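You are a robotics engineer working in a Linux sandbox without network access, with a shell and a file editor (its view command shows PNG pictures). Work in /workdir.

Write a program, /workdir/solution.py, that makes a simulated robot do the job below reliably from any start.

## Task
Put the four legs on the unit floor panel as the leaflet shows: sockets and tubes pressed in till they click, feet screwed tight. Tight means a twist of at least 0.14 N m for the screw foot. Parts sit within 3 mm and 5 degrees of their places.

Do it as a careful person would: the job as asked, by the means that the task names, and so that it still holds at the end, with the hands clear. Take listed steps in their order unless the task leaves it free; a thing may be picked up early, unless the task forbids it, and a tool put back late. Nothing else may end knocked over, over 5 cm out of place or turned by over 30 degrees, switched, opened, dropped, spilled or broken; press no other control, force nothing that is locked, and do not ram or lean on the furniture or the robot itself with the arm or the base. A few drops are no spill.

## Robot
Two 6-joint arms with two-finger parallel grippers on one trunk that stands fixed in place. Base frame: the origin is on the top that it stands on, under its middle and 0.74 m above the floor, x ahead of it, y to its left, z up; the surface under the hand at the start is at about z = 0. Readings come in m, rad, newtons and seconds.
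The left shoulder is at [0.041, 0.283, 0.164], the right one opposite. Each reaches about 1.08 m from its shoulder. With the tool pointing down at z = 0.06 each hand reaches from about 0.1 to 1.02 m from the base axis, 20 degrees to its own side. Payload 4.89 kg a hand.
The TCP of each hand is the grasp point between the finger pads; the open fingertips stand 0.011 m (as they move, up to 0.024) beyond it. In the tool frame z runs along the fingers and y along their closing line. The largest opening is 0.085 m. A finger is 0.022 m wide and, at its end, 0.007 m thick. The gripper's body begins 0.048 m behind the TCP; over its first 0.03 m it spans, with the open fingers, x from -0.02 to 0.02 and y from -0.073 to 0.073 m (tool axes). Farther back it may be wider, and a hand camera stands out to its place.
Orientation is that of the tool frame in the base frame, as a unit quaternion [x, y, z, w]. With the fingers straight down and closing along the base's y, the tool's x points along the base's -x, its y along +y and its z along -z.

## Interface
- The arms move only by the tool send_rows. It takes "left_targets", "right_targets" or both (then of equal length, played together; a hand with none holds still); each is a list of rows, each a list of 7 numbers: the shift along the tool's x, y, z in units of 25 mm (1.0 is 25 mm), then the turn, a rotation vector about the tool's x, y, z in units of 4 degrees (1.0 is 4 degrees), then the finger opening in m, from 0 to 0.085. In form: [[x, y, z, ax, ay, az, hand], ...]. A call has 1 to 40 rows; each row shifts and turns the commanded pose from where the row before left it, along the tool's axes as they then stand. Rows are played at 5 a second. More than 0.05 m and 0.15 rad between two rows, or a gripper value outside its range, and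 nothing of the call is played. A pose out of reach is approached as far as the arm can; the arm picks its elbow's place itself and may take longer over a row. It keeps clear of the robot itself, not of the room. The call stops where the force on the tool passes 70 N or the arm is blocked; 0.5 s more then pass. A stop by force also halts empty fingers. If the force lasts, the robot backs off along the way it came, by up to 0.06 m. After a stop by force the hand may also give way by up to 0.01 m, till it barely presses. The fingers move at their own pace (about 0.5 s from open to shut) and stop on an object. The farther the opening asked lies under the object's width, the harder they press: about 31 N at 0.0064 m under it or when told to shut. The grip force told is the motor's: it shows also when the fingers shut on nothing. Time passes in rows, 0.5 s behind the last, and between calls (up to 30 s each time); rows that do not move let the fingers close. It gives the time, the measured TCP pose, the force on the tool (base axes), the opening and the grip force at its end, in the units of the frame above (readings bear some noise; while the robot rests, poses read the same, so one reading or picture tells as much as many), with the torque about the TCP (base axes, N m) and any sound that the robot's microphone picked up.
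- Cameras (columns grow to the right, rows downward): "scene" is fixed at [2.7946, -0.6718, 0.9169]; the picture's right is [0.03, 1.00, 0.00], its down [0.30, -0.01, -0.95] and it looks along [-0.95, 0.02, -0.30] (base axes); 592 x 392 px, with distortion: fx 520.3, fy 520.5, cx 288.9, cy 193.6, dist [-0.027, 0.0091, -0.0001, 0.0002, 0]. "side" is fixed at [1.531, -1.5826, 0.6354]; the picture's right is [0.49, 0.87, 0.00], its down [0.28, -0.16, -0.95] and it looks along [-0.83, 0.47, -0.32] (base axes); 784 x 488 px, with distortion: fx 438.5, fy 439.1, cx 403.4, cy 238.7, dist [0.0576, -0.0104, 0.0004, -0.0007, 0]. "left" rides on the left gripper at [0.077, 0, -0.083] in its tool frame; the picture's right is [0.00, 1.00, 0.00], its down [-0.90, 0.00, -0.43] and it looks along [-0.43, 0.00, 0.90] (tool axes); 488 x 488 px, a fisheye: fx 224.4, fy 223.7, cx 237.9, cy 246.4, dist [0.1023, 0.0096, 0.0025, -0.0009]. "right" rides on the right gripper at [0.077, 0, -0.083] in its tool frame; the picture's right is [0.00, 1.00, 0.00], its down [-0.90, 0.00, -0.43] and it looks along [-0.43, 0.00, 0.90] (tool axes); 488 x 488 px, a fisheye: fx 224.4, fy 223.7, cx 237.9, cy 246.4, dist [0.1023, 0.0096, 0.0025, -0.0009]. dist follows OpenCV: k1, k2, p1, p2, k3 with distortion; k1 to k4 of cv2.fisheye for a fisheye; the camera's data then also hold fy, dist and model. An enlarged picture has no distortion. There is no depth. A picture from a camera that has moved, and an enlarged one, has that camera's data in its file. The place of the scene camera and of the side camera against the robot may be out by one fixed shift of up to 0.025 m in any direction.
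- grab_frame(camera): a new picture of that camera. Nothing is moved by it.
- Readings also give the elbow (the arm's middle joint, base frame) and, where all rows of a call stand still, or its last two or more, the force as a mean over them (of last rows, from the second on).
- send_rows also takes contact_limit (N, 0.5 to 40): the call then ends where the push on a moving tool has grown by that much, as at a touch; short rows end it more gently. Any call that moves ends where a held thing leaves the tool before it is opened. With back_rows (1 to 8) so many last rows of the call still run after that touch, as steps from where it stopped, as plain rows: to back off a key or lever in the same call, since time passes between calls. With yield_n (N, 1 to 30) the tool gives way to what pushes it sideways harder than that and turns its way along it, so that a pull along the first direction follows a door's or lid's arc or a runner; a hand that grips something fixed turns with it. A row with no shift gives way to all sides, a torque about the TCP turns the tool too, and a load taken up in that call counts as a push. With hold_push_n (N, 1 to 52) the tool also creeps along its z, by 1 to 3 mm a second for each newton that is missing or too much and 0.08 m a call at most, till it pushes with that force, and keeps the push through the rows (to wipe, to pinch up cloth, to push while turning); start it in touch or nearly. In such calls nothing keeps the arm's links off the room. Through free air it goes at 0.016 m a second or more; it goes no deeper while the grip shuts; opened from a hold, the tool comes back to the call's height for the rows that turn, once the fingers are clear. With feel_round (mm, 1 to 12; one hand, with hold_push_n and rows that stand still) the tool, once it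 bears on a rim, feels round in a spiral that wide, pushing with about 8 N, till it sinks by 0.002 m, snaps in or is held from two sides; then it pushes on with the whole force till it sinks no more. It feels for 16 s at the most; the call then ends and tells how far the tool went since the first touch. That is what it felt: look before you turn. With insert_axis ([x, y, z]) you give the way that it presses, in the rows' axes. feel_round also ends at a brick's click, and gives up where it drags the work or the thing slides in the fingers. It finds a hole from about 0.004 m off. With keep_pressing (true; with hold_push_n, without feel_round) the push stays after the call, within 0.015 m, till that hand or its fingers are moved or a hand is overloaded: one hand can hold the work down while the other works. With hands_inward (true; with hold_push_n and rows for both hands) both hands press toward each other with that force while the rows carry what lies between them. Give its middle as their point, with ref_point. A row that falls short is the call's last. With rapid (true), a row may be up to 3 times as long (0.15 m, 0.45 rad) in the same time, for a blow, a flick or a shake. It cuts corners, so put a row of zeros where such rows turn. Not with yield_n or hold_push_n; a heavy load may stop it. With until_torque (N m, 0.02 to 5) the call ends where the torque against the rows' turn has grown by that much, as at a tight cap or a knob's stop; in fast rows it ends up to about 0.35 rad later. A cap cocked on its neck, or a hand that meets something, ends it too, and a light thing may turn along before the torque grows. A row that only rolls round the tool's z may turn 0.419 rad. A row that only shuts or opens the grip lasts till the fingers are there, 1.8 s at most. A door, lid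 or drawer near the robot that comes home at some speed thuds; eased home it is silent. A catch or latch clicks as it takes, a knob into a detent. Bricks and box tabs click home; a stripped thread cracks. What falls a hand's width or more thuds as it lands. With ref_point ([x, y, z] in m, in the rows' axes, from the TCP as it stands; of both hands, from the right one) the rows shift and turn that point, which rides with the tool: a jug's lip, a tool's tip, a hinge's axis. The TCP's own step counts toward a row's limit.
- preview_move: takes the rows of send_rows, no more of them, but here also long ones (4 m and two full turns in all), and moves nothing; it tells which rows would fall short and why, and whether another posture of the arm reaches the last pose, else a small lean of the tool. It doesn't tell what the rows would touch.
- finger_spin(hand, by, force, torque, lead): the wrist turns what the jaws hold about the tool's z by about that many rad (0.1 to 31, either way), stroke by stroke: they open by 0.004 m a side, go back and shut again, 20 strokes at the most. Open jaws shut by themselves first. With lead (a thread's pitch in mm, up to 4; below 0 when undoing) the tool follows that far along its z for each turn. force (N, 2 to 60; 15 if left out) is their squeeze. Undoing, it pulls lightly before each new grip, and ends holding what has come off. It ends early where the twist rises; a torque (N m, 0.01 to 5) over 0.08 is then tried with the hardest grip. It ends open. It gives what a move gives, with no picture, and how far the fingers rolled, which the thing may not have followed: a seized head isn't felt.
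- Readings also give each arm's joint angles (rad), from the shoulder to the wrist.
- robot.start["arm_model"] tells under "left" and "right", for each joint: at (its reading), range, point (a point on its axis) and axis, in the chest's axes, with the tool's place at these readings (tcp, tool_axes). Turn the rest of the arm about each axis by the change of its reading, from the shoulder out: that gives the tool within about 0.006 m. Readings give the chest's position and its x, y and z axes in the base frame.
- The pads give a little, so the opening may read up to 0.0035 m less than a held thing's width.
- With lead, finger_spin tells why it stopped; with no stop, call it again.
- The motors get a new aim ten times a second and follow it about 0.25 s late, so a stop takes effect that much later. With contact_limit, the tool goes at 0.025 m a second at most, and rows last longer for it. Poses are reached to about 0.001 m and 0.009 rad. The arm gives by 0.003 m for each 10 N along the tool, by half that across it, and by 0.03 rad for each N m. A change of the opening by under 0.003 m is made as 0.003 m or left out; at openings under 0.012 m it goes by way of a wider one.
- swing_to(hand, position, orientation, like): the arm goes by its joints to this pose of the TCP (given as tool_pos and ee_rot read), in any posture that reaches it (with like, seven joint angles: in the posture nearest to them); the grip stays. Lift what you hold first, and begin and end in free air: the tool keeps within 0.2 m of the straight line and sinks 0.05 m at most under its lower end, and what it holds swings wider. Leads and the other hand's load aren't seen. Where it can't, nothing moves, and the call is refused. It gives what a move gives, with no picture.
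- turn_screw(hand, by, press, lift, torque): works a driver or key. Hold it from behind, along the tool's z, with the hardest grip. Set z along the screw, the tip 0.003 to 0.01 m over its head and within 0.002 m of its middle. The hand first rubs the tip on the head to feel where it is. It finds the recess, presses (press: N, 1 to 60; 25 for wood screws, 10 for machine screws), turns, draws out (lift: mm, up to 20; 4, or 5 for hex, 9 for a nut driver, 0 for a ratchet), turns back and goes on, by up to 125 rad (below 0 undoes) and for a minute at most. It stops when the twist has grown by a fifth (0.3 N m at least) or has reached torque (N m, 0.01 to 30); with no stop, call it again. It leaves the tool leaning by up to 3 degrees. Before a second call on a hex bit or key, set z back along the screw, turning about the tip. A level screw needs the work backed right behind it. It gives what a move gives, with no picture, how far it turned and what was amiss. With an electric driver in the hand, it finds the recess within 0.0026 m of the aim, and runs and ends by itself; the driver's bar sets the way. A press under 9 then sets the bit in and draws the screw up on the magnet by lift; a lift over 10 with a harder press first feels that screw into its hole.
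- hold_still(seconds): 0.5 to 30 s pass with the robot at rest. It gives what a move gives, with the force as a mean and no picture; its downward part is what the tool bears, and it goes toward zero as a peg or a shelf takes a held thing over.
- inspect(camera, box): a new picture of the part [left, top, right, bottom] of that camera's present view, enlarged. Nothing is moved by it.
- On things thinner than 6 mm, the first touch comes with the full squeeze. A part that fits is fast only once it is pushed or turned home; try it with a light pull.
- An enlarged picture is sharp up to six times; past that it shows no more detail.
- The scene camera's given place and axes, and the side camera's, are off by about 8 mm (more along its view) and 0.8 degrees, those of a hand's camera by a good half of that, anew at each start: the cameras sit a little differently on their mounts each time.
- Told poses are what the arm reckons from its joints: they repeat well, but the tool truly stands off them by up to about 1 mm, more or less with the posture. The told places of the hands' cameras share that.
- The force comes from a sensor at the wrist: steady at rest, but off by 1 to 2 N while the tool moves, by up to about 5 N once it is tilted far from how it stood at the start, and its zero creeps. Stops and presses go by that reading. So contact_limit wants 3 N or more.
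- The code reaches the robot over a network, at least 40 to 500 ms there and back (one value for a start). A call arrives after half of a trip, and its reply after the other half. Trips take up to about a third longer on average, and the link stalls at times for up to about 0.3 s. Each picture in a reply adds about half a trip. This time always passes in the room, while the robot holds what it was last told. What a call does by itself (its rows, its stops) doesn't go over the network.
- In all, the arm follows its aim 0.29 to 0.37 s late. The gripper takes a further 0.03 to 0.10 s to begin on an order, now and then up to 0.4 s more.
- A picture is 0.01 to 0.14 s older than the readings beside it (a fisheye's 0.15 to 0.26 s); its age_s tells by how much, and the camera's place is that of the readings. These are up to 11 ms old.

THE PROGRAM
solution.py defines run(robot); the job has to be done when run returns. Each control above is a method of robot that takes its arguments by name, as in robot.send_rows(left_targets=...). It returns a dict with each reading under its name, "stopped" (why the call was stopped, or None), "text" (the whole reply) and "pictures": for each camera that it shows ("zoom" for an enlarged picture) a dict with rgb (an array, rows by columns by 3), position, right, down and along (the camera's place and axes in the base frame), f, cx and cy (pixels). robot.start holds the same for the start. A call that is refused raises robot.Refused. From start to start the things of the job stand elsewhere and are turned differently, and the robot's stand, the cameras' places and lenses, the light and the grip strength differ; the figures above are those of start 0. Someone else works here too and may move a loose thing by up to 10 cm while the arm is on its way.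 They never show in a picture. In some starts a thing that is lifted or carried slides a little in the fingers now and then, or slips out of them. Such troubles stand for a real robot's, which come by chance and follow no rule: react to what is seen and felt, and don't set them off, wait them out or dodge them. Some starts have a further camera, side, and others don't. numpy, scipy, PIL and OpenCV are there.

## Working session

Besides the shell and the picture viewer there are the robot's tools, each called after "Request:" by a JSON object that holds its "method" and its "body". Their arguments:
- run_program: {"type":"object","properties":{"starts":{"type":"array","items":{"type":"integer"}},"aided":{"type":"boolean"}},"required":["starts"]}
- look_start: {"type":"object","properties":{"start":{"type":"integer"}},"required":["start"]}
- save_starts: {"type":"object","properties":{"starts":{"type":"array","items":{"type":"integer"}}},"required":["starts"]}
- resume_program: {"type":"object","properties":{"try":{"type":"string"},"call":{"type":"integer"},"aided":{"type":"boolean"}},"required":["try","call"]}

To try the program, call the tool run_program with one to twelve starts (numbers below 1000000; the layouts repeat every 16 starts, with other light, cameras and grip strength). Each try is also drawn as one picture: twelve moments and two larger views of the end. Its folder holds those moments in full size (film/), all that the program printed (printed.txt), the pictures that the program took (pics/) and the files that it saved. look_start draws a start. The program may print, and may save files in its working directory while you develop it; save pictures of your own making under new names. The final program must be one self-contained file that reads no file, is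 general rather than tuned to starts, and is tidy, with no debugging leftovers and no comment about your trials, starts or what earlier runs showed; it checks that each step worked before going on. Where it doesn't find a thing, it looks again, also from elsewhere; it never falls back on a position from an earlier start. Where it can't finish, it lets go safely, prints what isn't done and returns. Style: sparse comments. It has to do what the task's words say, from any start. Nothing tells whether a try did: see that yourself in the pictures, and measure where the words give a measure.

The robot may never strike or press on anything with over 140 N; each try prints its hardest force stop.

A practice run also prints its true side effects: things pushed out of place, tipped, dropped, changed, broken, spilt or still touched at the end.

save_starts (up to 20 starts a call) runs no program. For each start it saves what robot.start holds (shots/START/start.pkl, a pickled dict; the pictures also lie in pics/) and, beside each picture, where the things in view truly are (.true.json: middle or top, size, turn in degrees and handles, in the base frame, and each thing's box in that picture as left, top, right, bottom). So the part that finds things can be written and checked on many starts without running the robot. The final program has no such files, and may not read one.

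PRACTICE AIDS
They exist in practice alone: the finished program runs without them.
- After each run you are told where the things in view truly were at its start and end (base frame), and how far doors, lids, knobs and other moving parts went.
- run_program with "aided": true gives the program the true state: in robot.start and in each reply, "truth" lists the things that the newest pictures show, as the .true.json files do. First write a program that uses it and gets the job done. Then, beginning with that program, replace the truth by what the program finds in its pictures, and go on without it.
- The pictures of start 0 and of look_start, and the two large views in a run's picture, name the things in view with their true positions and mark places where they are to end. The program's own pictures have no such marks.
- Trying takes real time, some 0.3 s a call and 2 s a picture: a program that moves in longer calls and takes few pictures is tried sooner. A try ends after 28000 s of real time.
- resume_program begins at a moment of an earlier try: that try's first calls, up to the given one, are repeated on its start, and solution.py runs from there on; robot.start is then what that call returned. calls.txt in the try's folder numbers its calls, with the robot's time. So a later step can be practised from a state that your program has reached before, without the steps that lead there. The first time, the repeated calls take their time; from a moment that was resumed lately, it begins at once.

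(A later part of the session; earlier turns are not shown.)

```bash
cd /workdir; ls; ls runs; cat xlib.py; cat e3.py
```

```text
e1.py
e2.py
e3.py
kin.py
mont.py
pics
runs
shots
solution.py
start0
t1.py
t2.py
t3.py
t4.py
t5.py
t6.py
tl.py
v
xlib.py
002_start11
003_start0
005_start13
006_start13
007_start13
008_start13
008_start15
008_start29
008_start31
008_start45
008_start47
008_start61
008_start63
008_start77
008_start79
008_start93
008_start95
009_start29
010_start109
010_start15
010_start31
010_start45
010_start47
010_start61
010_start63
010_start77
010_start79
010_start93
import numpy as np, cv2, pickle, time
from scipy.spatial.transform import Rotation as Rot
def down(yaw=0.0, pitch=0.0):
    return Rot.from_euler('z',yaw).as_matrix()@np.diag([-1,1,-1.])@Rot.from_euler('y',pitch).as_matrix()
SKIP=('head pan','stopped','time_s','chest','left_','right_','left joints','right joints')
class X:
    def __init__(s,robot):
        s.robot=robot;s.r=robot.start;s.g={'left':0.085,'right':0.085}
    def pose(s,h):
        r=s.r; return np.array(r[h+'_tool_pos']),Rot.from_quat(r[h+'_ee_rot']).as_matrix()
    def show(s,h,tag):
        r=s.r
        ex=[l for l in r['text'].split('\n') if not l.startswith(SKIP)]
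        R=s.pose(h)[1]
        print(f"{tag} t={r['time_s']} p={r[h+'_tool_pos']} z={np.round(R[:2,2],4)} F={r[h+'_force']} T={r[h+'_ft_torque']} w={r[h+'_gripper_width']} g={r[h+'_grip_force']} q7={r[h+'_joint angles'][6]} stop={r['stopped']}",ex)
    def call(s,h,name,tag='',**k):
        s.r=getattr(s.robot,name)(**k);s.show(h,name+' '+tag);return s.r
    def move(s,h,p1,R1=None,g=None,step=0.03,settle=1,tag='',**k):
        p,R=s.pose(h)
        if R1 is None: R1=R
        if g is not None: s.g[h]=g
        rv=Rot.from_matrix(R.T@R1).as_rotvec();p1=np.array(p1)
        n=int(max(np.ceil(np.linalg.norm(p1-p)/step),np.ceil(np.linalg.norm(rv)/0.12),1))
        rows=[];Rc=R.copy()
        for i in range(n):
            rows.append(list(Rc.T@(p1-p)/n/0.025)+list(np.degrees(rv/n)/4)+[s.g[h]])
            Rc=Rc@Rot.from_rotvec(rv/n).as_matrix()
        rows+=[[0]*6+[s.g[h]]]*settle
        return s.call(h,'send_rows',tag+str(np.round(p1,4)),**{h+'_targets':rows},**k)
    def still(s,h,n,g=None,tag='',**k):
        if g is not None: s.g[h]=g
        return s.call(h,'send_rows',tag,**{h+'_targets':[[0]*6+[s.g[h]]]*n},**k)
    def look(s,cam,P,half):
        c=s.robot.start['pictures'][cam] if cam in('side','scene') else None
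        d=np.array(P)-c['position'];u=c['f']*(d@c['right'])/(d@c['along'])+c['cx'];v=c['f']*(d@c['down'])/(d@c['along'])+c['cy']
        s.robot.inspect(camera=cam,box=[int(u-half),int(v-half*.66),int(u+half),int(v+half*.66)])
def things(r,name): return [t for t in r['truth'] if t['name']==name]
def holes(r):
    pn=things(r,'unit floor panel')[0]
    return [np.array(pn['centre'])*[1,1,0]+Rot.from_euler('z',pn['yaw'],degrees=True).apply([i*.09,j*.095,0]) for i,j in((-1,-1),(-1,1),(1,1),(1,-1))]
def run(robot):
    x=X(robot);r=robot.start;Z=np.array([0,0,1.])
    quiet=x.show
    def show(h,tag):
        r=x.r;ex=[l for l in r['text'].split('\n') if not l.startswith(SKIP)]
        ex=[e for e in ex if 'snap' not in e and 'so far' not in e]
        if ex or (r['stopped'] and 'as much as was asked' not in r['stopped'] and 'torque grew' not in r['stopped']): quiet(h,tag)
    x.show=show
    W={}
    def see(h,rr=None):
        rr=rr or robot.grab_frame(camera=h)
        for t in rr['truth']:
            if 'yaw' not in t: continue
            L=W.setdefault(t['name'],[])
            d=[np.linalg.norm(np.subtract(t['centre'],u['centre'])) for u in L]
            if d and min(d)<0.004: L[int(np.argmin(d))]=t
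            else:
                L.append(t)
                if rr is not robot.start and np.linalg.norm(np.subtract(t['centre'],x.pose(h)[0]))>0.05: print('   NEW',t['name'],t['centre'],t['yaw'],t['tilt'],'t',x.r['time_s'])
        return rr
    see('left',r)
    park={'left':[0.35,0.68,0.4],'right':[0.4,-0.55,0.4]}
    for h in park:
        x.move(h,x.pose(h)[0]*[1,1,0]+0.4*Z)
        x.move(h,park[h])
    parts={n:[np.array(t['centre'])*[1,1,0] for t in things(r,n)] for n in('leg socket','leg tube','screw foot')}
    print('grip',[len(v) for v in parts.values()])
    h='left'
    for name,zg,op,zin in(('leg socket',0.053,0.062,0.06),('leg tube',0.083,0.06,0.125),('screw foot',0.068,0.075,0.19)):
        for k,P in enumerate(parts[name]):
            if np.hypot(P[0]-.06,P[1]-.42)<0.235: continue
            far=np.hypot(P[0]-.06,P[1]-.42)>0.86
            R=down(np.radians(45))
            if far: R=down(np.radians(-25),-0.3)
            x.move(h,x.pose(h)[0]*[1,1,0]+0.25*Z,g=op)
            x.move(h,P+0.25*Z-[.1*far,0,0],R)
            x.move(h,P+0.17*Z,R)
            rr=see(h)
            t=min(things(rr,name),key=lambda t:np.linalg.norm(t['centre'][:2]-P[:2]))
            Q=np.array(t['centre'])*[1,1,0]
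            if np.linalg.norm(Q-P)>0.003: print('MOVED',name,P,t)
            P=Q;x.move(h,P+(zg+.04)*Z,R)
            x.move(h,P+zg*Z,R,step=0.01,contact_limit=8)
            x.still(h,2,g=0.0)
            p0,R0=x.pose(h);rel0=R0.T@(np.array(t['centre'])-p0)
            w,g=x.r[h+'_gripper_width'],x.r[h+'_grip_force']
            x.move(h,P+0.25*Z-[.1*far,0,0],R,step=0.02)
            hole=holes({'truth':W['unit floor panel'][-1:]})[k]
            x.move(h,hole+(zin+.06)*Z+0.0,R) if name!='leg socket' else (x.move(h,hole+.25*Z,R),x.move(h,hole+.12*Z,R))
            rr=see(h);p,R1=x.pose(h)
            t=min(things(rr,name),key=lambda t:np.linalg.norm(t['centre']-p))
            rel=R1.T@(t['centre']-p)
            print(name,k,'w',w,x.r[h+'_gripper_width'],'g',g,'slip',np.round((rel-rel0)*1000,1),'tilt',t['tilt'],'t',x.r['time_s'])
            if np.linalg.norm(rel-rel0)>0.03:
                print('LOST',things(rr,name));x.still(h,2,g=0.08);continue
            hole=holes({'truth':W['unit floor panel'][-1:]})[k]
            off=(p-t['centre'])*[1,1,0]
            x.move(h,hole+off+(zin+.012)*Z,R)
            x.move(h,hole+off+(zin-.05)*Z,R,step=0.003,contact_limit=5,settle=0)
            z0=x.pose(h)[0][2]
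            ax=list(R.T@-Z)
            if name!='screw foot':
                for f in (24,30):
                    x.still(h,8,hold_push_n=f,insert_axis=ax,tag=f'{f} z0={z0}')
                    if 'snap' in x.r['text']: break
                else: print('NO SNAP',z0,x.pose(h)[0])
            x.still(h,2,g=op)
            x.move(h,x.pose(h)[0]*[1,1,0]+0.25*Z)
    x.move(h,park[h],down())
    print('.'*3000)
```

```bash
cd /workdir; for s in 45 61 77 93 109 15 31 47 63 79; do echo "=== $s"; grep -E "LOST|MOVED|NO SNAP|NEW|stop=|heard" runs/010_start$s/printed.txt | cut -c1-220 | head -20; done
```

```text
=== 45
   NEW unit floor parts board [0.758, 0.026, 0.013] 138.0 0 t 17.7
   NEW unit floor leaflet [0.302, -0.075, 0.133] 140.0 0 t 17.7
   NEW unit floor parts board [0.342, 0.437, 0.023] 134.0 0 t 31.7
   NEW leg socket [0.643, 0.18, 0.027] 138.0 0 t 47.1
   NEW leg socket [0.506, 0.048, 0.027] 138.0 0 t 75.8
   NEW leg socket [0.382, 0.179, 0.027] 138.0 0 t 107.5
   NEW leg socket [0.519, 0.31, 0.027] 149.0 0 t 138.6
   NEW leg tube [0.775, 0.125, 0.059] 138.0 0 t 149.7
   NEW unit floor parts board [0.752, 0.025, 0.013] 138.0 0 t 149.7
   NEW leg tube [0.643, 0.181, 0.074] 137.0 0 t 167.5
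NO SNAP 0.1217 [0.5075 0.0492 0.1199]
   NEW leg tube [0.494, 0.035, 0.087] 138.0 26 t 197.5
MOVED leg tube [0.782 0.126 0.   ] {'name': 'leg tube', 'centre': [0.775, 0.125, 0.059], 'size': [0.032, 0.03, 0.1], 'yaw': 138.0, 'tilt': 0, 'foot_top_z': [0.009, 0.109]}
   NEW leg tube [0.382, 0.179, 0.074] 138.0 0 t 227.1
   NEW leg tube [0.519, 0.311, 0.074] 134.0 0 t 255.6
   NEW screw foot [0.643, 0.181, 0.128] 134.0 0 t 281.1
   NEW screw foot [0.382, 0.179, 0.128] 134.0 0 t 306.7
=== 61
   NEW unit floor parts board [0.758, 0.026, 0.013] 138.0 0 t 17.7
   NEW unit floor leaflet [0.302, -0.075, 0.133] 140.0 0 t 17.7
   NEW leg socket [0.643, 0.179, 0.027] 143.0 0 t 47.8
   NEW leg socket [0.506, 0.048, 0.027] 138.0 0 t 77.6
   NEW leg socket [0.382, 0.178, 0.027] 137.0 0 t 109.9
   NEW leg socket [0.519, 0.31, 0.027] 138.0 0 t 141.6
   NEW leg tube [0.775, 0.125, 0.059] 138.0 0 t 152.4
   NEW unit floor parts board [0.752, 0.025, 0.013] 138.0 0 t 152.4
   NEW leg tube [0.643, 0.18, 0.074] 138.0 0 t 170.5
   NEW leg tube [0.506, 0.049, 0.074] 134.0 0 t 201.3
MOVED leg tube [0.782 0.126 0.   ] {'name': 'leg tube', 'centre': [0.775, 0.125, 0.059], 'size': [0.032, 0.03, 0.1], 'yaw': 138.0, 'tilt': 0, 'foot_top_z': [0.009, 0.109]}
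   NEW leg tube [0.382, 0.178, 0.074] 138.0 0 t 231.5
   NEW leg tube [0.519, 0.31, 0.074] 134.0 0 t 259.8
   NEW screw foot [0.643, 0.18, 0.128] 134.0 0 t 286.4
   NEW screw foot [0.382, 0.179, 0.128] 127.0 0 t 312.8
=== 77
   NEW unit floor parts board [0.758, 0.026, 0.013] 138.0 0 t 18.6
   NEW leg socket [0.643, 0.179, 0.027] 137.0 0 t 48.8
   NEW leg socket [0.507, 0.048, 0.027] 138.0 0 t 79.5
send_rows [ 0.79  -0.014  0.25 ] t=87.1 p=[0.79, -0.0137, 0.1445] z=[ 0.0034 -0.0029] F=[-0.1, 0.3, -0.6] T=[-0.04, -0.01, -0.01] w=0.0 g=34.3 q7=1.168 stop=stopped in row 5 (left hand): the held thing left the tool; the
LOST [{'name': 'leg socket', 'centre': [0.644, 0.18, 0.027], 'size': [0.058, 0.058, 0.042], 'yaw': 137.0, 'tilt': 0, 'foot_top_z': [0.006, 0.048]}, {'name': 'leg socket', 'centre': [0.507, 0.048, 0.027], 'size': [0.058, 
   NEW leg socket [0.519, 0.31, 0.027] 138.0 0 t 134.4
   NEW leg socket [0.782, -0.015, 0.032] 154.0 0 t 145.6
   NEW leg tube [0.773, 0.125, 0.059] 138.0 0 t 145.6
   NEW unit floor parts board [0.75, 0.025, 0.013] 138.0 0 t 145.6
   NEW leg tube [0.644, 0.18, 0.074] 138.0 0 t 162.4
   NEW leg tube [0.508, 0.049, 0.074] 134.0 0 t 192.0
MOVED leg tube [0.782 0.126 0.   ] {'name': 'leg tube', 'centre': [0.773, 0.125, 0.059], 'size': [0.032, 0.03, 0.1], 'yaw': 138.0, 'tilt': 0, 'foot_top_z': [0.009, 0.109]}
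   NEW leg tube [0.383, 0.178, 0.074] 148.0 0 t 223.0
   NEW leg tube [0.52, 0.31, 0.074] 134.0 0 t 252.3
   NEW screw foot [0.645, 0.181, 0.128] 134.0 0 t 279.6
   NEW screw foot [0.384, 0.178, 0.128] 128.0 0 t 306.4
=== 93
   NEW unit floor parts board [0.758, 0.026, 0.013] 138.0 0 t 18.0
   NEW unit floor leaflet [0.302, -0.075, 0.133] 140.0 0 t 18.0
   NEW leg socket [0.644, 0.18, 0.027] 138.0 0 t 47.8
   NEW leg socket [0.507, 0.048, 0.027] 138.0 0 t 79.6
   NEW leg socket [0.383, 0.178, 0.027] 137.0 0 t 110.8
   NEW leg socket [0.52, 0.31, 0.027] 138.0 0 t 142.3
   NEW leg tube [0.776, 0.126, 0.059] 138.0 0 t 153.2
   NEW unit floor parts board [0.753, 0.025, 0.013] 138.0 0 t 153.2
   NEW leg tube [0.644, 0.181, 0.074] 138.0 0 t 171.6
   NEW leg tube [0.508, 0.049, 0.074] 134.0 0 t 201.9
MOVED leg tube [0.782 0.126 0.   ] {'name': 'leg tube', 'centre': [0.776, 0.126, 0.059], 'size': [0.032, 0.03, 0.1], 'yaw': 138.0, 'tilt': 0, 'foot_top_z': [0.009, 0.109]}
   NEW leg tube [0.383, 0.178, 0.074] 139.0 0 t 231.4
   NEW leg tube [0.52, 0.31, 0.074] 129.0 0 t 260.3
   NEW screw foot [0.645, 0.182, 0.128] 129.0 0 t 287.7
   NEW screw foot [0.383, 0.179, 0.128] 134.0 0 t 314.2
=== 109
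   NEW unit floor parts board [0.758, 0.026, 0.013] 138.0 0 t 17.8
   NEW unit floor leaflet [0.302, -0.075, 0.133] 140.0 0 t 17.8
   NEW unit floor parts board [0.342, 0.437, 0.023] 134.0 0 t 32.3
   NEW leg socket [0.643, 0.18, 0.027] 147.0 0 t 48.3
   NEW leg socket [0.507, 0.049, 0.027] 137.0 0 t 77.7
NO SNAP 0.0608 [0.384  0.1785 0.0597]
   NEW leg socket [0.382, 0.178, 0.028] 142.0 0 t 112.3
   NEW leg socket [0.519, 0.31, 0.027] 138.0 0 t 144.1
   NEW leg tube [0.775, 0.126, 0.059] 138.0 0 t 154.9
   NEW unit floor parts board [0.752, 0.025, 0.013] 138.0 0 t 154.9
NO SNAP 0.1224 [0.646  0.1814 0.1221]
   NEW leg tube [0.644, 0.181, 0.075] 145.0 0 t 173.9
send_rows [0.5082 0.0493 0.185 ] t=184.0 p=[0.4617, 0.3354, 0.2287] z=[-0.006  0.004] F=[0.3, 0.6, 0.0] T=[-0.1, 0.05, -0.02] w=0.0 g=33.4 q7=0.661 stop=stopped in row 5 (left hand): the held thing left the tool; the com
   NEW leg tube [0.449, 0.396, 0.06] 93.0 3 t 184.0
LOST [{'name': 'leg tube', 'centre': [0.644, 0.181, 0.075], 'size': [0.032, 0.03, 0.1], 'yaw': 145.0, 'tilt': 0, 'foot_top_z': [0.025, 0.125]}, {'name': 'leg tube', 'centre': [0.449, 0.396, 0.06], 'size': [0.032, 0.03, 0
MOVED leg tube [0.782 0.126 0.   ] {'name': 'leg tube', 'centre': [0.775, 0.126, 0.059], 'size': [0.032, 0.03, 0.1], 'yaw': 138.0, 'tilt': 0, 'foot_top_z': [0.009, 0.109]}
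   NEW leg tube [0.382, 0.178, 0.074] 143.0 0 t 225.0
   NEW leg tube [0.52, 0.31, 0.074] 134.0 0 t 253.9
   NEW screw foot [0.645, 0.181, 0.128] 134.0 0 t 281.8
   NEW screw foot [0.383, 0.18, 0.128] 134.0 0 t 307.6
=== 15
   NEW unit floor parts board [0.759, -0.045, 0.013] 139.0 0 t 20.0
NO SNAP 0.061 [0.6626 0.1605 0.0607]
   NEW leg socket [0.661, 0.159, 0.028] 155.0 0 t 57.1
MOVED leg socket [ 0.656 -0.087  0.   ] {'name': 'leg socket', 'centre': [0.653, -0.086, 0.032], 'size': [0.058, 0.058, 0.042], 'yaw': 138.0, 'tilt': 0, 'foot_top_z': [0.011, 0.053]}
NO SNAP 0.0594 [0.5394 0.0141 0.0585]
   NEW leg socket [0.539, 0.014, 0.027] 138.0 0 t 93.0
MOVED leg socket [ 0.792 -0.084  0.   ] {'name': 'leg socket', 'centre': [0.789, -0.085, 0.032], 'size': [0.058, 0.058, 0.042], 'yaw': 138.0, 'tilt': 0, 'foot_top_z': [0.011, 0.053]}
   NEW leg socket [0.402, 0.129, 0.027] 147.0 0 t 129.0
MOVED leg socket [ 0.717 -0.018  0.   ] {'name': 'leg socket', 'centre': [0.712, -0.018, 0.032], 'size': [0.058, 0.058, 0.042], 'yaw': 137.0, 'tilt': 0, 'foot_top_z': [0.011, 0.053]}
   NEW leg socket [0.524, 0.275, 0.027] 145.0 0 t 165.0
MOVED leg tube [ 0.857 -0.011  0.   ] {'name': 'leg tube', 'centre': [0.852, -0.013, 0.059], 'size': [0.032, 0.03, 0.1], 'yaw': 138.0, 'tilt': 0, 'foot_top_z': [0.009, 0.109]}
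   NEW leg tube [0.77, 0.054, 0.059] 138.0 0 t 177.4
   NEW unit floor parts board [0.747, -0.047, 0.013] 138.0 0 t 177.4
NO SNAP 0.0992 [0.6634 0.16   0.0988]
   NEW leg tube [0.662, 0.16, 0.075] 138.0 0 t 200.3
   NEW leg tube [0.541, 0.014, 0.074] 135.0 0 t 233.6
MOVED leg tube [0.782 0.056 0.   ] {'name': 'leg tube', 'centre': [0.77, 0.054, 0.059], 'size': [0.032, 0.03, 0.1], 'yaw': 138.0, 'tilt': 0, 'foot_top_z': [0.009, 0.109]}
   NEW leg tube [0.402, 0.129, 0.074] 138.0 0 t 267.2
   NEW leg tube [0.524, 0.275, 0.074] 135.0 0 t 298.9
   NEW screw foot [0.664, 0.161, 0.128] 135.0 0 t 330.1
=== 31
   NEW unit floor parts board [0.324, 0.392, 0.023] 135.0 0 t 34.7
   NEW leg socket [0.661, 0.159, 0.027] 138.0 0 t 50.4
   NEW leg socket [0.539, 0.014, 0.027] 138.0 0 t 79.5
   NEW leg tube [0.851, -0.011, 0.059] 138.0 0 t 93.6
   NEW leg socket [0.711, -0.016, 0.032] 138.0 0 t 93.6
   NEW unit floor parts board [0.754, -0.044, 0.013] 138.0 0 t 93.6
   NEW leg socket [0.402, 0.13, 0.027] 138.0 0 t 109.4
MOVED leg socket [ 0.717 -0.018  0.   ] {'name': 'leg socket', 'centre': [0.711, -0.016, 0.032], 'size': [0.058, 0.058, 0.042], 'yaw': 138.0, 'tilt': 0, 'foot_top_z': [0.011, 0.053]}
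   NEW leg socket [0.524, 0.275, 0.027] 138.0 0 t 141.2
MOVED leg tube [ 0.857 -0.011  0.   ] {'name': 'leg tube', 'centre': [0.851, -0.011, 0.059], 'size': [0.032, 0.03, 0.1], 'yaw': 138.0, 'tilt': 0, 'foot_top_z': [0.009, 0.109]}
   NEW leg tube [0.77, 0.056, 0.059] 138.0 0 t 152.4
   NEW unit floor parts board [0.747, -0.044, 0.013] 138.0 0 t 152.4
   NEW leg tube [0.662, 0.16, 0.074] 138.0 0 t 170.1
   NEW leg tube [0.539, 0.014, 0.074] 135.0 0 t 199.1
MOVED leg tube [0.782 0.056 0.   ] {'name': 'leg tube', 'centre': [0.77, 0.056, 0.059], 'size': [0.032, 0.03, 0.1], 'yaw': 138.0, 'tilt': 0, 'foot_top_z': [0.009, 0.109]}
   NEW leg tube [0.402, 0.13, 0.074] 138.0 0 t 228.5
   NEW leg tube [0.524, 0.276, 0.074] 135.0 0 t 255.9
   NEW screw foot [0.662, 0.161, 0.128] 135.0 0 t 283.4
=== 47
   NEW unit floor parts board [0.759, -0.045, 0.013] 139.0 0 t 18.9
NO SNAP 0.0603 [0.664  0.1614 0.0572]
   NEW leg socket [0.661, 0.159, 0.028] 133.0 0 t 53.2
MOVED leg socket [ 0.656 -0.087  0.   ] {'name': 'leg socket', 'centre': [0.653, -0.087, 0.032], 'size': [0.058, 0.058, 0.042], 'yaw': 138.0, 'tilt': 0, 'foot_top_z': [0.011, 0.053]}
   NEW leg socket [0.539, 0.013, 0.027] 138.0 0 t 84.2
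MOVED leg socket [ 0.792 -0.084  0.   ] {'name': 'leg socket', 'centre': [0.789, -0.086, 0.032], 'size': [0.058, 0.058, 0.042], 'yaw': 138.0, 'tilt': 0, 'foot_top_z': [0.011, 0.053]}
   NEW leg tube [0.851, -0.016, 0.059] 137.0 0 t 99.5
   NEW leg tube [0.777, 0.051, 0.059] 137.0 0 t 99.5
   NEW leg socket [0.711, -0.021, 0.032] 137.0 0 t 99.5
   NEW unit floor parts board [0.753, -0.049, 0.013] 137.0 0 t 99.5
   NEW leg socket [0.401, 0.129, 0.027] 139.0 0 t 117.1
MOVED leg socket [ 0.717 -0.018  0.   ] {'name': 'leg socket', 'centre': [0.711, -0.021, 0.032], 'size': [0.058, 0.058, 0.042], 'yaw': 137.0, 'tilt': 0, 'foot_top_z': [0.011, 0.053]}
   NEW leg socket [0.524, 0.275, 0.027] 137.0 0 t 149.6
MOVED leg tube [ 0.857 -0.011  0.   ] {'name': 'leg tube', 'centre': [0.851, -0.016, 0.059], 'size': [0.032, 0.03, 0.1], 'yaw': 137.0, 'tilt': 0, 'foot_top_z': [0.009, 0.109]}
   NEW leg tube [0.768, 0.049, 0.059] 137.0 0 t 160.7
   NEW unit floor parts board [0.744, -0.051, 0.013] 138.0 0 t 160.7
NO SNAP 0.1003 [0.6639 0.1613 0.0952]
   NEW leg tube [0.662, 0.16, 0.075] 138.0 0 t 181.5
   NEW leg tube [0.54, 0.014, 0.074] 135.0 0 t 212.1
MOVED leg tube [0.782 0.056 0.   ] {'name': 'leg tube', 'centre': [0.768, 0.049, 0.059], 'size': [0.032, 0.03, 0.1], 'yaw': 137.0, 'tilt': 0, 'foot_top_z': [0.009, 0.109]}
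=== 63
   NEW unit floor parts board [0.759, -0.045, 0.013] 139.0 0 t 21.2
   NEW unit floor parts board [0.324, 0.392, 0.023] 135.0 0 t 39.2
   NEW leg socket [0.661, 0.159, 0.027] 138.0 0 t 60.4
MOVED leg socket [ 0.656 -0.087  0.   ] {'name': 'leg socket', 'centre': [0.653, -0.086, 0.032], 'size': [0.058, 0.058, 0.042], 'yaw': 138.0, 'tilt': 0, 'foot_top_z': [0.011, 0.053]}
   NEW leg socket [0.54, 0.014, 0.027] 138.0 0 t 98.8
MOVED leg socket [ 0.792 -0.084  0.   ] {'name': 'leg socket', 'centre': [0.789, -0.084, 0.032], 'size': [0.058, 0.058, 0.042], 'yaw': 138.0, 'tilt': 0, 'foot_top_z': [0.011, 0.053]}
   NEW leg socket [0.402, 0.129, 0.027] 138.0 0 t 138.6
MOVED leg socket [ 0.717 -0.018  0.   ] {'name': 'leg socket', 'centre': [0.712, -0.017, 0.032], 'size': [0.058, 0.058, 0.042], 'yaw': 138.0, 'tilt': 0, 'foot_top_z': [0.011, 0.053]}
   NEW leg socket [0.525, 0.275, 0.027] 138.0 0 t 178.3
MOVED leg tube [ 0.857 -0.011  0.   ] {'name': 'leg tube', 'centre': [0.852, -0.012, 0.059], 'size': [0.032, 0.03, 0.1], 'yaw': 138.0, 'tilt': 0, 'foot_top_z': [0.009, 0.109]}
   NEW leg tube [0.77, 0.055, 0.059] 138.0 0 t 192.6
   NEW unit floor parts board [0.747, -0.045, 0.013] 138.0 0 t 192.6
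   NEW leg tube [0.663, 0.16, 0.074] 138.0 0 t 213.8
   NEW leg tube [0.541, 0.014, 0.074] 135.0 0 t 251.6
MOVED leg tube [0.782 0.056 0.   ] {'name': 'leg tube', 'centre': [0.77, 0.055, 0.059], 'size': [0.032, 0.03, 0.1], 'yaw': 138.0, 'tilt': 0, 'foot_top_z': [0.009, 0.109]}
   NEW leg tube [0.403, 0.13, 0.074] 138.0 0 t 289.3
   NEW leg tube [0.525, 0.275, 0.074] 135.0 0 t 325.3
   NEW screw foot [0.663, 0.16, 0.128] 136.0 0 t 360.6
=== 79
   NEW leg socket [0.662, 0.16, 0.027] 138.0 0 t 53.2
MOVED leg socket [ 0.656 -0.087  0.   ] {'name': 'leg socket', 'centre': [0.653, -0.086, 0.032], 'size': [0.058, 0.058, 0.042], 'yaw': 138.0, 'tilt': 0, 'foot_top_z': [0.011, 0.053]}
   NEW leg socket [0.54, 0.014, 0.027] 138.0 0 t 83.2
MOVED leg socket [ 0.792 -0.084  0.   ] {'name': 'leg socket', 'centre': [0.789, -0.085, 0.032], 'size': [0.058, 0.058, 0.042], 'yaw': 138.0, 'tilt': 0, 'foot_top_z': [0.011, 0.053]}
   NEW leg socket [0.402, 0.13, 0.027] 139.0 0 t 114.9
MOVED leg socket [ 0.717 -0.018  0.   ] {'name': 'leg socket', 'centre': [0.712, -0.018, 0.032], 'size': [0.058, 0.058, 0.042], 'yaw': 138.0, 'tilt': 0, 'foot_top_z': [0.011, 0.053]}
   NEW leg socket [0.524, 0.276, 0.027] 138.0 0 t 146.7
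MOVED leg tube [ 0.857 -0.011  0.   ] {'name': 'leg tube', 'centre': [0.852, -0.012, 0.059], 'size': [0.032, 0.03, 0.1], 'yaw': 138.0, 'tilt': 0, 'foot_top_z': [0.009, 0.109]}
   NEW leg tube [0.772, 0.054, 0.059] 138.0 0 t 157.6
   NEW unit floor parts board [0.749, -0.046, 0.013] 138.0 0 t 157.6
   NEW leg tube [0.661, 0.16, 0.074] 138.0 0 t 175.3
   NEW leg tube [0.54, 0.015, 0.074] 135.0 0 t 205.0
MOVED leg tube [0.782 0.056 0.   ] {'name': 'leg tube', 'centre': [0.772, 0.054, 0.059], 'size': [0.032, 0.03, 0.1], 'yaw': 138.0, 'tilt': 0, 'foot_top_z': [0.009, 0.109]}
   NEW leg tube [0.402, 0.13, 0.074] 138.0 0 t 235.3
   NEW leg tube [0.524, 0.276, 0.074] 135.0 0 t 263.5
   NEW screw foot [0.662, 0.161, 0.128] 135.0 0 t 291.9
```

```bash
cd /workdir; for s in 45 61 77 93 109 15 31 47 63 79; do echo "=== $s"; grep -E "slip" runs/010_start$s/printed.txt | cut -c1-120 | sed 's/leg //; s/screw //' ; done
```

```text
=== 45
socket 0 w 0.0422 0.0422 g 39.2 slip [ 0.4 -0.3 -0.6] tilt 0 t 31.7
socket 1 w 0.0422 0.0422 g 38.6 slip [-0.3 -0.4 -0. ] tilt 0 t 59.9
socket 2 w 0.0422 0.0422 g 38.7 slip [ 0.4 -0.2  0.8] tilt 0 t 91.2
socket 3 w 0.0422 0.041 g 38.3 slip [-0.  -0.4  0.1] tilt 0 t 121.8
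tube 0 w 0.0319 0.0319 g 39.1 slip [ 0.2 -0.3 -0.3] tilt 1 t 149.7
tube 1 w 0.0319 0.0319 g 39.2 slip [-0.  -0.3 -0.4] tilt 0 t 179.6
tube 2 w 0.0319 0.0319 g 38.8 slip [-0.7 -0.5 -0. ] tilt 1 t 209.4
tube 3 w 0.0319 0.0319 g 38.9 slip [-0.   0.1  0.1] tilt 0 t 238.4
foot 0 w 0.054 0.054 g 39.0 slip [-0.8  0.7  0.1] tilt 0 t 267.8
foot 2 w 0.054 0.054 g 39.2 slip [-0.3  0.9  0.2] tilt 0 t 292.9
foot 3 w 0.054 0.054 g 38.5 slip [ 0.1  0.4 -0.3] tilt 0 t 318.9
=== 61
socket 0 w 0.042 0.0416 g 39.9 slip [ 0.1 -0.5  0.3] tilt 0 t 31.9
socket 1 w 0.042 0.042 g 40.3 slip [ 0.  -0.7 -0.1] tilt 0 t 61.3
socket 2 w 0.042 0.042 g 40.6 slip [ 0.2 -0.3  0.2] tilt 0 t 92.6
socket 3 w 0.042 0.042 g 40.0 slip [-0.2  0.6  0. ] tilt 0 t 124.4
tube 0 w 0.0319 0.0319 g 39.6 slip [-0.2 -0.7 -0.1] tilt 0 t 152.4
tube 1 w 0.0319 0.0319 g 39.9 slip [-0.2  0.5 -0.1] tilt 0 t 183.6
tube 2 w 0.0319 0.0319 g 40.0 slip [0.1 0.3 0.2] tilt 0 t 213.5
tube 3 w 0.0319 0.0319 g 39.8 slip [-0.2 -0.5  0.4] tilt 1 t 242.9
foot 0 w 0.054 0.054 g 39.9 slip [-0.3 -0.4  0.2] tilt 0 t 272.7
foot 2 w 0.054 0.0531 g 38.8 slip [-0.3 -0.6 -0.7] tilt 0 t 298.3
foot 3 w 0.054 0.054 g 39.3 slip [-0.2 -0.4 -0. ] tilt 0 t 325.0
=== 77
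socket 0 w 0.042 0.042 g 42.2 slip [0.3 0.2 0.2] tilt 0 t 32.8
socket 1 w 0.042 0.042 g 42.4 slip [ 0.5 -0.5 -0.4] tilt 1 t 62.8
socket 2 w 0.042 0.0 g 42.7 slip [   6.2 -180.4   70.7] tilt 0 t 93.3
socket 3 w 0.042 0.042 g 42.7 slip [-0.1 -0.5  0.1] tilt 0 t 117.4
tube 0 w 0.0319 0.0319 g 42.7 slip [ 0.7  0.1 -0.3] tilt 0 t 145.6
tube 1 w 0.0319 0.0319 g 42.9 slip [ 0.6  0.  -0.1] tilt 0 t 175.2
tube 2 w 0.0319 0.0312 g 42.7 slip [ 0.2 -0.2  0.7] tilt 0 t 204.4
tube 3 w 0.0319 0.0319 g 43.1 slip [-0.2 -0.3 -0.9] tilt 0 t 234.5
foot 0 w 0.054 0.054 g 43.1 slip [-0.1  1.2 -0.6] tilt 0 t 265.6
foot 2 w 0.054 0.0536 g 42.7 slip [-0.2  0.1 -0.3] tilt 0 t 291.3
foot 3 w 0.054 0.054 g 43.1 slip [-0.2 -0.2 -0.3] tilt 0 t 319.0
=== 93
socket 0 w 0.0418 0.0418 g 44.0 slip [-0.   0.4 -0.3] tilt 0 t 32.3
socket 1 w 0.0418 0.0418 g 43.7 slip [0.4 0.5 0.3] tilt 0 t 61.2
socket 2 w 0.0418 0.0418 g 43.5 slip [0.6 0.1 0.2] tilt 1 t 94.5
socket 3 w 0.0418 0.0418 g 43.5 slip [-0.8 -0.   0.1] tilt 0 t 124.9
tube 0 w 0.0319 0.0319 g 43.8 slip [ 0.3 -0.  -0.2] tilt 0 t 153.2
tube 1 w 0.0319 0.0319 g 43.7 slip [-0.4  0.1  0.2] tilt 0 t 184.2
tube 2 w 0.0319 0.0319 g 44.4 slip [0.1 0.  3.6] tilt 0 t 214.2
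tube 3 w 0.0319 0.0319 g 43.8 slip [ 0.2 -0.4  0.6] tilt 0 t 243.0
foot 0 w 0.0539 0.0536 g 43.8 slip [-0.3  1.  -0.2] tilt 0 t 272.8
foot 2 w 0.0539 0.0539 g 43.7 slip [-1.  -0.7 -0.2] tilt 0 t 299.6
foot 3 w 0.0539 0.0539 g 44.3 slip [-0.5  0.6  0.2] tilt 0 t 325.8
=== 109
socket 0 w 0.0421 0.0413 g 42.0 slip [ 0.  -0.6 -0. ] tilt 0 t 32.3
socket 1 w 0.0421 0.0421 g 41.9 slip [ 0.   0.9 -0.8] tilt 0 t 61.3
socket 2 w 0.0421 0.0421 g 41.4 slip [0.7 0.1 0.1] tilt 0 t 93.0
socket 3 w 0.0421 0.0421 g 42.5 slip [-0.4 -0.5 -0.3] tilt 0 t 126.8
tube 0 w 0.0321 0.0321 g 41.9 slip [ 0.4 -0.1  0.2] tilt 0 t 154.9
tube 1 w 0.0321 0.0 g 41.5 slip [-34.   49.9 144.6] tilt 3 t 184.0
tube 2 w 0.0321 0.0316 g 41.5 slip [ 0.4 -0.2  0.4] tilt 0 t 205.0
tube 3 w 0.0321 0.0321 g 41.8 slip [ 0.1 -0.1  0.2] tilt 0 t 236.6
foot 0 w 0.054 0.054 g 41.4 slip [-0.4 -0.2 -0.1] tilt 0 t 266.9
foot 2 w 0.054 0.054 g 41.9 slip [-0.7 -0.6  0.4] tilt 0 t 293.1
foot 3 w 0.054 0.054 g 41.5 slip [ 0.2 -0.1  0.2] tilt 0 t 319.8
=== 15
socket 0 w 0.042 0.0416 g 39.3 slip [-0.7 -1.6  0.1] tilt 0 t 36.3
socket 1 w 0.042 0.042 g 40.3 slip [ 0.1 -0.6 -0.7] tilt 0 t 71.6
socket 2 w 0.042 0.0413 g 39.9 slip [ 0.  -0.3 -1.1] tilt 0 t 109.9
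socket 3 w 0.042 0.0413 g 40.3 slip [-0.3 -0.6 -0.5] tilt 1 t 144.9
tube 0 w 0.0318 0.0318 g 40.0 slip [ 0.3 -0.1 -0.4] tilt 1 t 177.4
tube 1 w 0.0318 0.0318 g 39.9 slip [ 0.3 -0.5 -0. ] tilt 1 t 214.3
tube 2 w 0.0318 0.0318 g 39.7 slip [ 0.4 -0.4 -1.1] tilt 0 t 247.2
tube 3 w 0.0318 0.0318 g 39.8 slip [ 0.2 -1.1  0.4] tilt 0 t 279.9
foot 0 w 0.0539 0.0539 g 40.0 slip [ 0.2 -0.5 -0. ] tilt 0 t 313.5
foot 2 w 0.0539 0.0539 g 39.4 slip [ 0.1 -0.7 -0.3] tilt 1 t 343.5
=== 31
socket 0 w 0.0422 0.0422 g 30.8 slip [0.4 1.3 0.2] tilt 1 t 34.7
socket 1 w 0.0422 0.0422 g 30.9 slip [-0.3 -0.   0.1] tilt 0 t 63.5
socket 2 w 0.0422 0.0422 g 30.6 slip [ 0.3 -0.2  0.1] tilt 0 t 93.6
socket 3 w 0.0422 0.0422 g 30.6 slip [ 0.3 -0.4 -0.3] tilt 1 t 123.7
tube 0 w 0.0319 0.0319 g 30.9 slip [-0.2  0.  -0. ] tilt 1 t 152.4
tube 1 w 0.0319 0.0319 g 30.6 slip [-0.   0.  -0.4] tilt 0 t 182.0
tube 2 w 0.0319 0.0319 g 30.4 slip [ 0.7 -0.3 -0.4] tilt 0 t 210.6
tube 3 w 0.0319 0.0319 g 30.6 slip [ 0.2 -0.  -0.1] tilt 1 t 239.4
foot 0 w 0.054 0.054 g 30.3 slip [-0.4 -0.4 -1. ] tilt 0 t 268.7
foot 2 w 0.054 0.054 g 30.8 slip [ 0.2  0.2 -0. ] tilt 0 t 294.9
=== 47
socket 0 w 0.0422 0.0422 g 29.4 slip [-0.8 -1.3  1.2] tilt 1 t 34.0
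socket 1 w 0.0422 0.0422 g 29.1 slip [-0.6 -0.2  0.3] tilt 0 t 67.0
socket 2 w 0.0422 0.0422 g 29.0 slip [0.  0.  0.6] tilt 1 t 99.5
socket 3 w 0.0422 0.0422 g 29.6 slip [-1.4 -0.8  0.9] tilt 0 t 132.1
tube 0 w 0.0319 0.0319 g 29.7 slip [ 0.7 -1.6  0.8] tilt 1 t 160.7
tube 1 w 0.0319 0.0319 g 29.8 slip [ 1.  -0.3 -0.7] tilt 1 t 194.1
tube 2 w 0.0319 0.0319 g 30.2 slip [-2.1 -0.5  1.3] tilt 0 t 224.4
tube 3 w 0.0319 0.0319 g 29.9 slip [ 1.2 -1.8 -0.5] tilt 0 t 254.6
foot 0 w 0.054 0.054 g 29.6 slip [ 1.6 -0.7 -0.6] tilt 0 t 285.7
foot 2 w 0.054 0.054 g 29.8 slip [ 1.4 -0.5 -0.2] tilt 0 t 313.3
=== 63
socket 0 w 0.0422 0.0422 g 26.8 slip [ 0.5 -0.2 -0.1] tilt 0 t 39.2
socket 1 w 0.0422 0.0422 g 26.8 slip [-0.3 -1.1 -0.6] tilt 0 t 77.4
socket 2 w 0.0422 0.0422 g 26.5 slip [ 0.2 -0.2  0.1] tilt 0 t 117.1
socket 3 w 0.0422 0.0422 g 27.0 slip [-0.3  0.1 -0.5] tilt 0 t 156.6
tube 0 w 0.0319 0.0319 g 26.8 slip [ 0.1 -0.2 -0.3] tilt 0 t 192.6
tube 1 w 0.0319 0.0319 g 26.7 slip [-0.  -0.1 -0.1] tilt 0 t 229.5
tube 2 w 0.0319 0.0319 g 26.7 slip [ 0.1 -0.9  0.3] tilt 0 t 266.7
tube 3 w 0.0319 0.0319 g 26.5 slip [ 0.1  0.5 -0.9] tilt 0 t 303.4
foot 0 w 0.054 0.054 g 26.9 slip [-0.1 -0.1 -0.5] tilt 1 t 341.6
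foot 2 w 0.054 0.054 g 26.6 slip [0.2 0.6 0. ] tilt 1 t 375.6
=== 79
socket 0 w 0.042 0.042 g 32.8 slip [ 0.3 -0.6  0.4] tilt 0 t 36.6
socket 1 w 0.042 0.042 g 32.8 slip [-0.5 -0.  -0.6] tilt 0 t 66.1
socket 2 w 0.042 0.042 g 32.9 slip [-0.5 -0.3  0.9] tilt 0 t 98.6
socket 3 w 0.042 0.042 g 33.3 slip [-0.8 -0.2 -0.3] tilt 1 t 129.2
tube 0 w 0.0321 0.0321 g 32.6 slip [-0.8  0.5 -0.1] tilt 1 t 157.6
tube 1 w 0.0321 0.0321 g 33.0 slip [-0.2 -0.8 -0.1] tilt 0 t 187.6
tube 2 w 0.0321 0.0321 g 32.9 slip [-0.3 -0.8 -0. ] tilt 0 t 216.9
tube 3 w 0.0321 0.0321 g 33.2 slip [-0.2 -0.5  0.4] tilt 0 t 246.6
foot 0 w 0.054 0.054 g 33.1 slip [-0.3 -0.8 -0.8] tilt 0 t 277.0
foot 2 w 0.054 0.054 g 32.3 slip [0.5 0.  0.2] tilt 1 t 303.9
```

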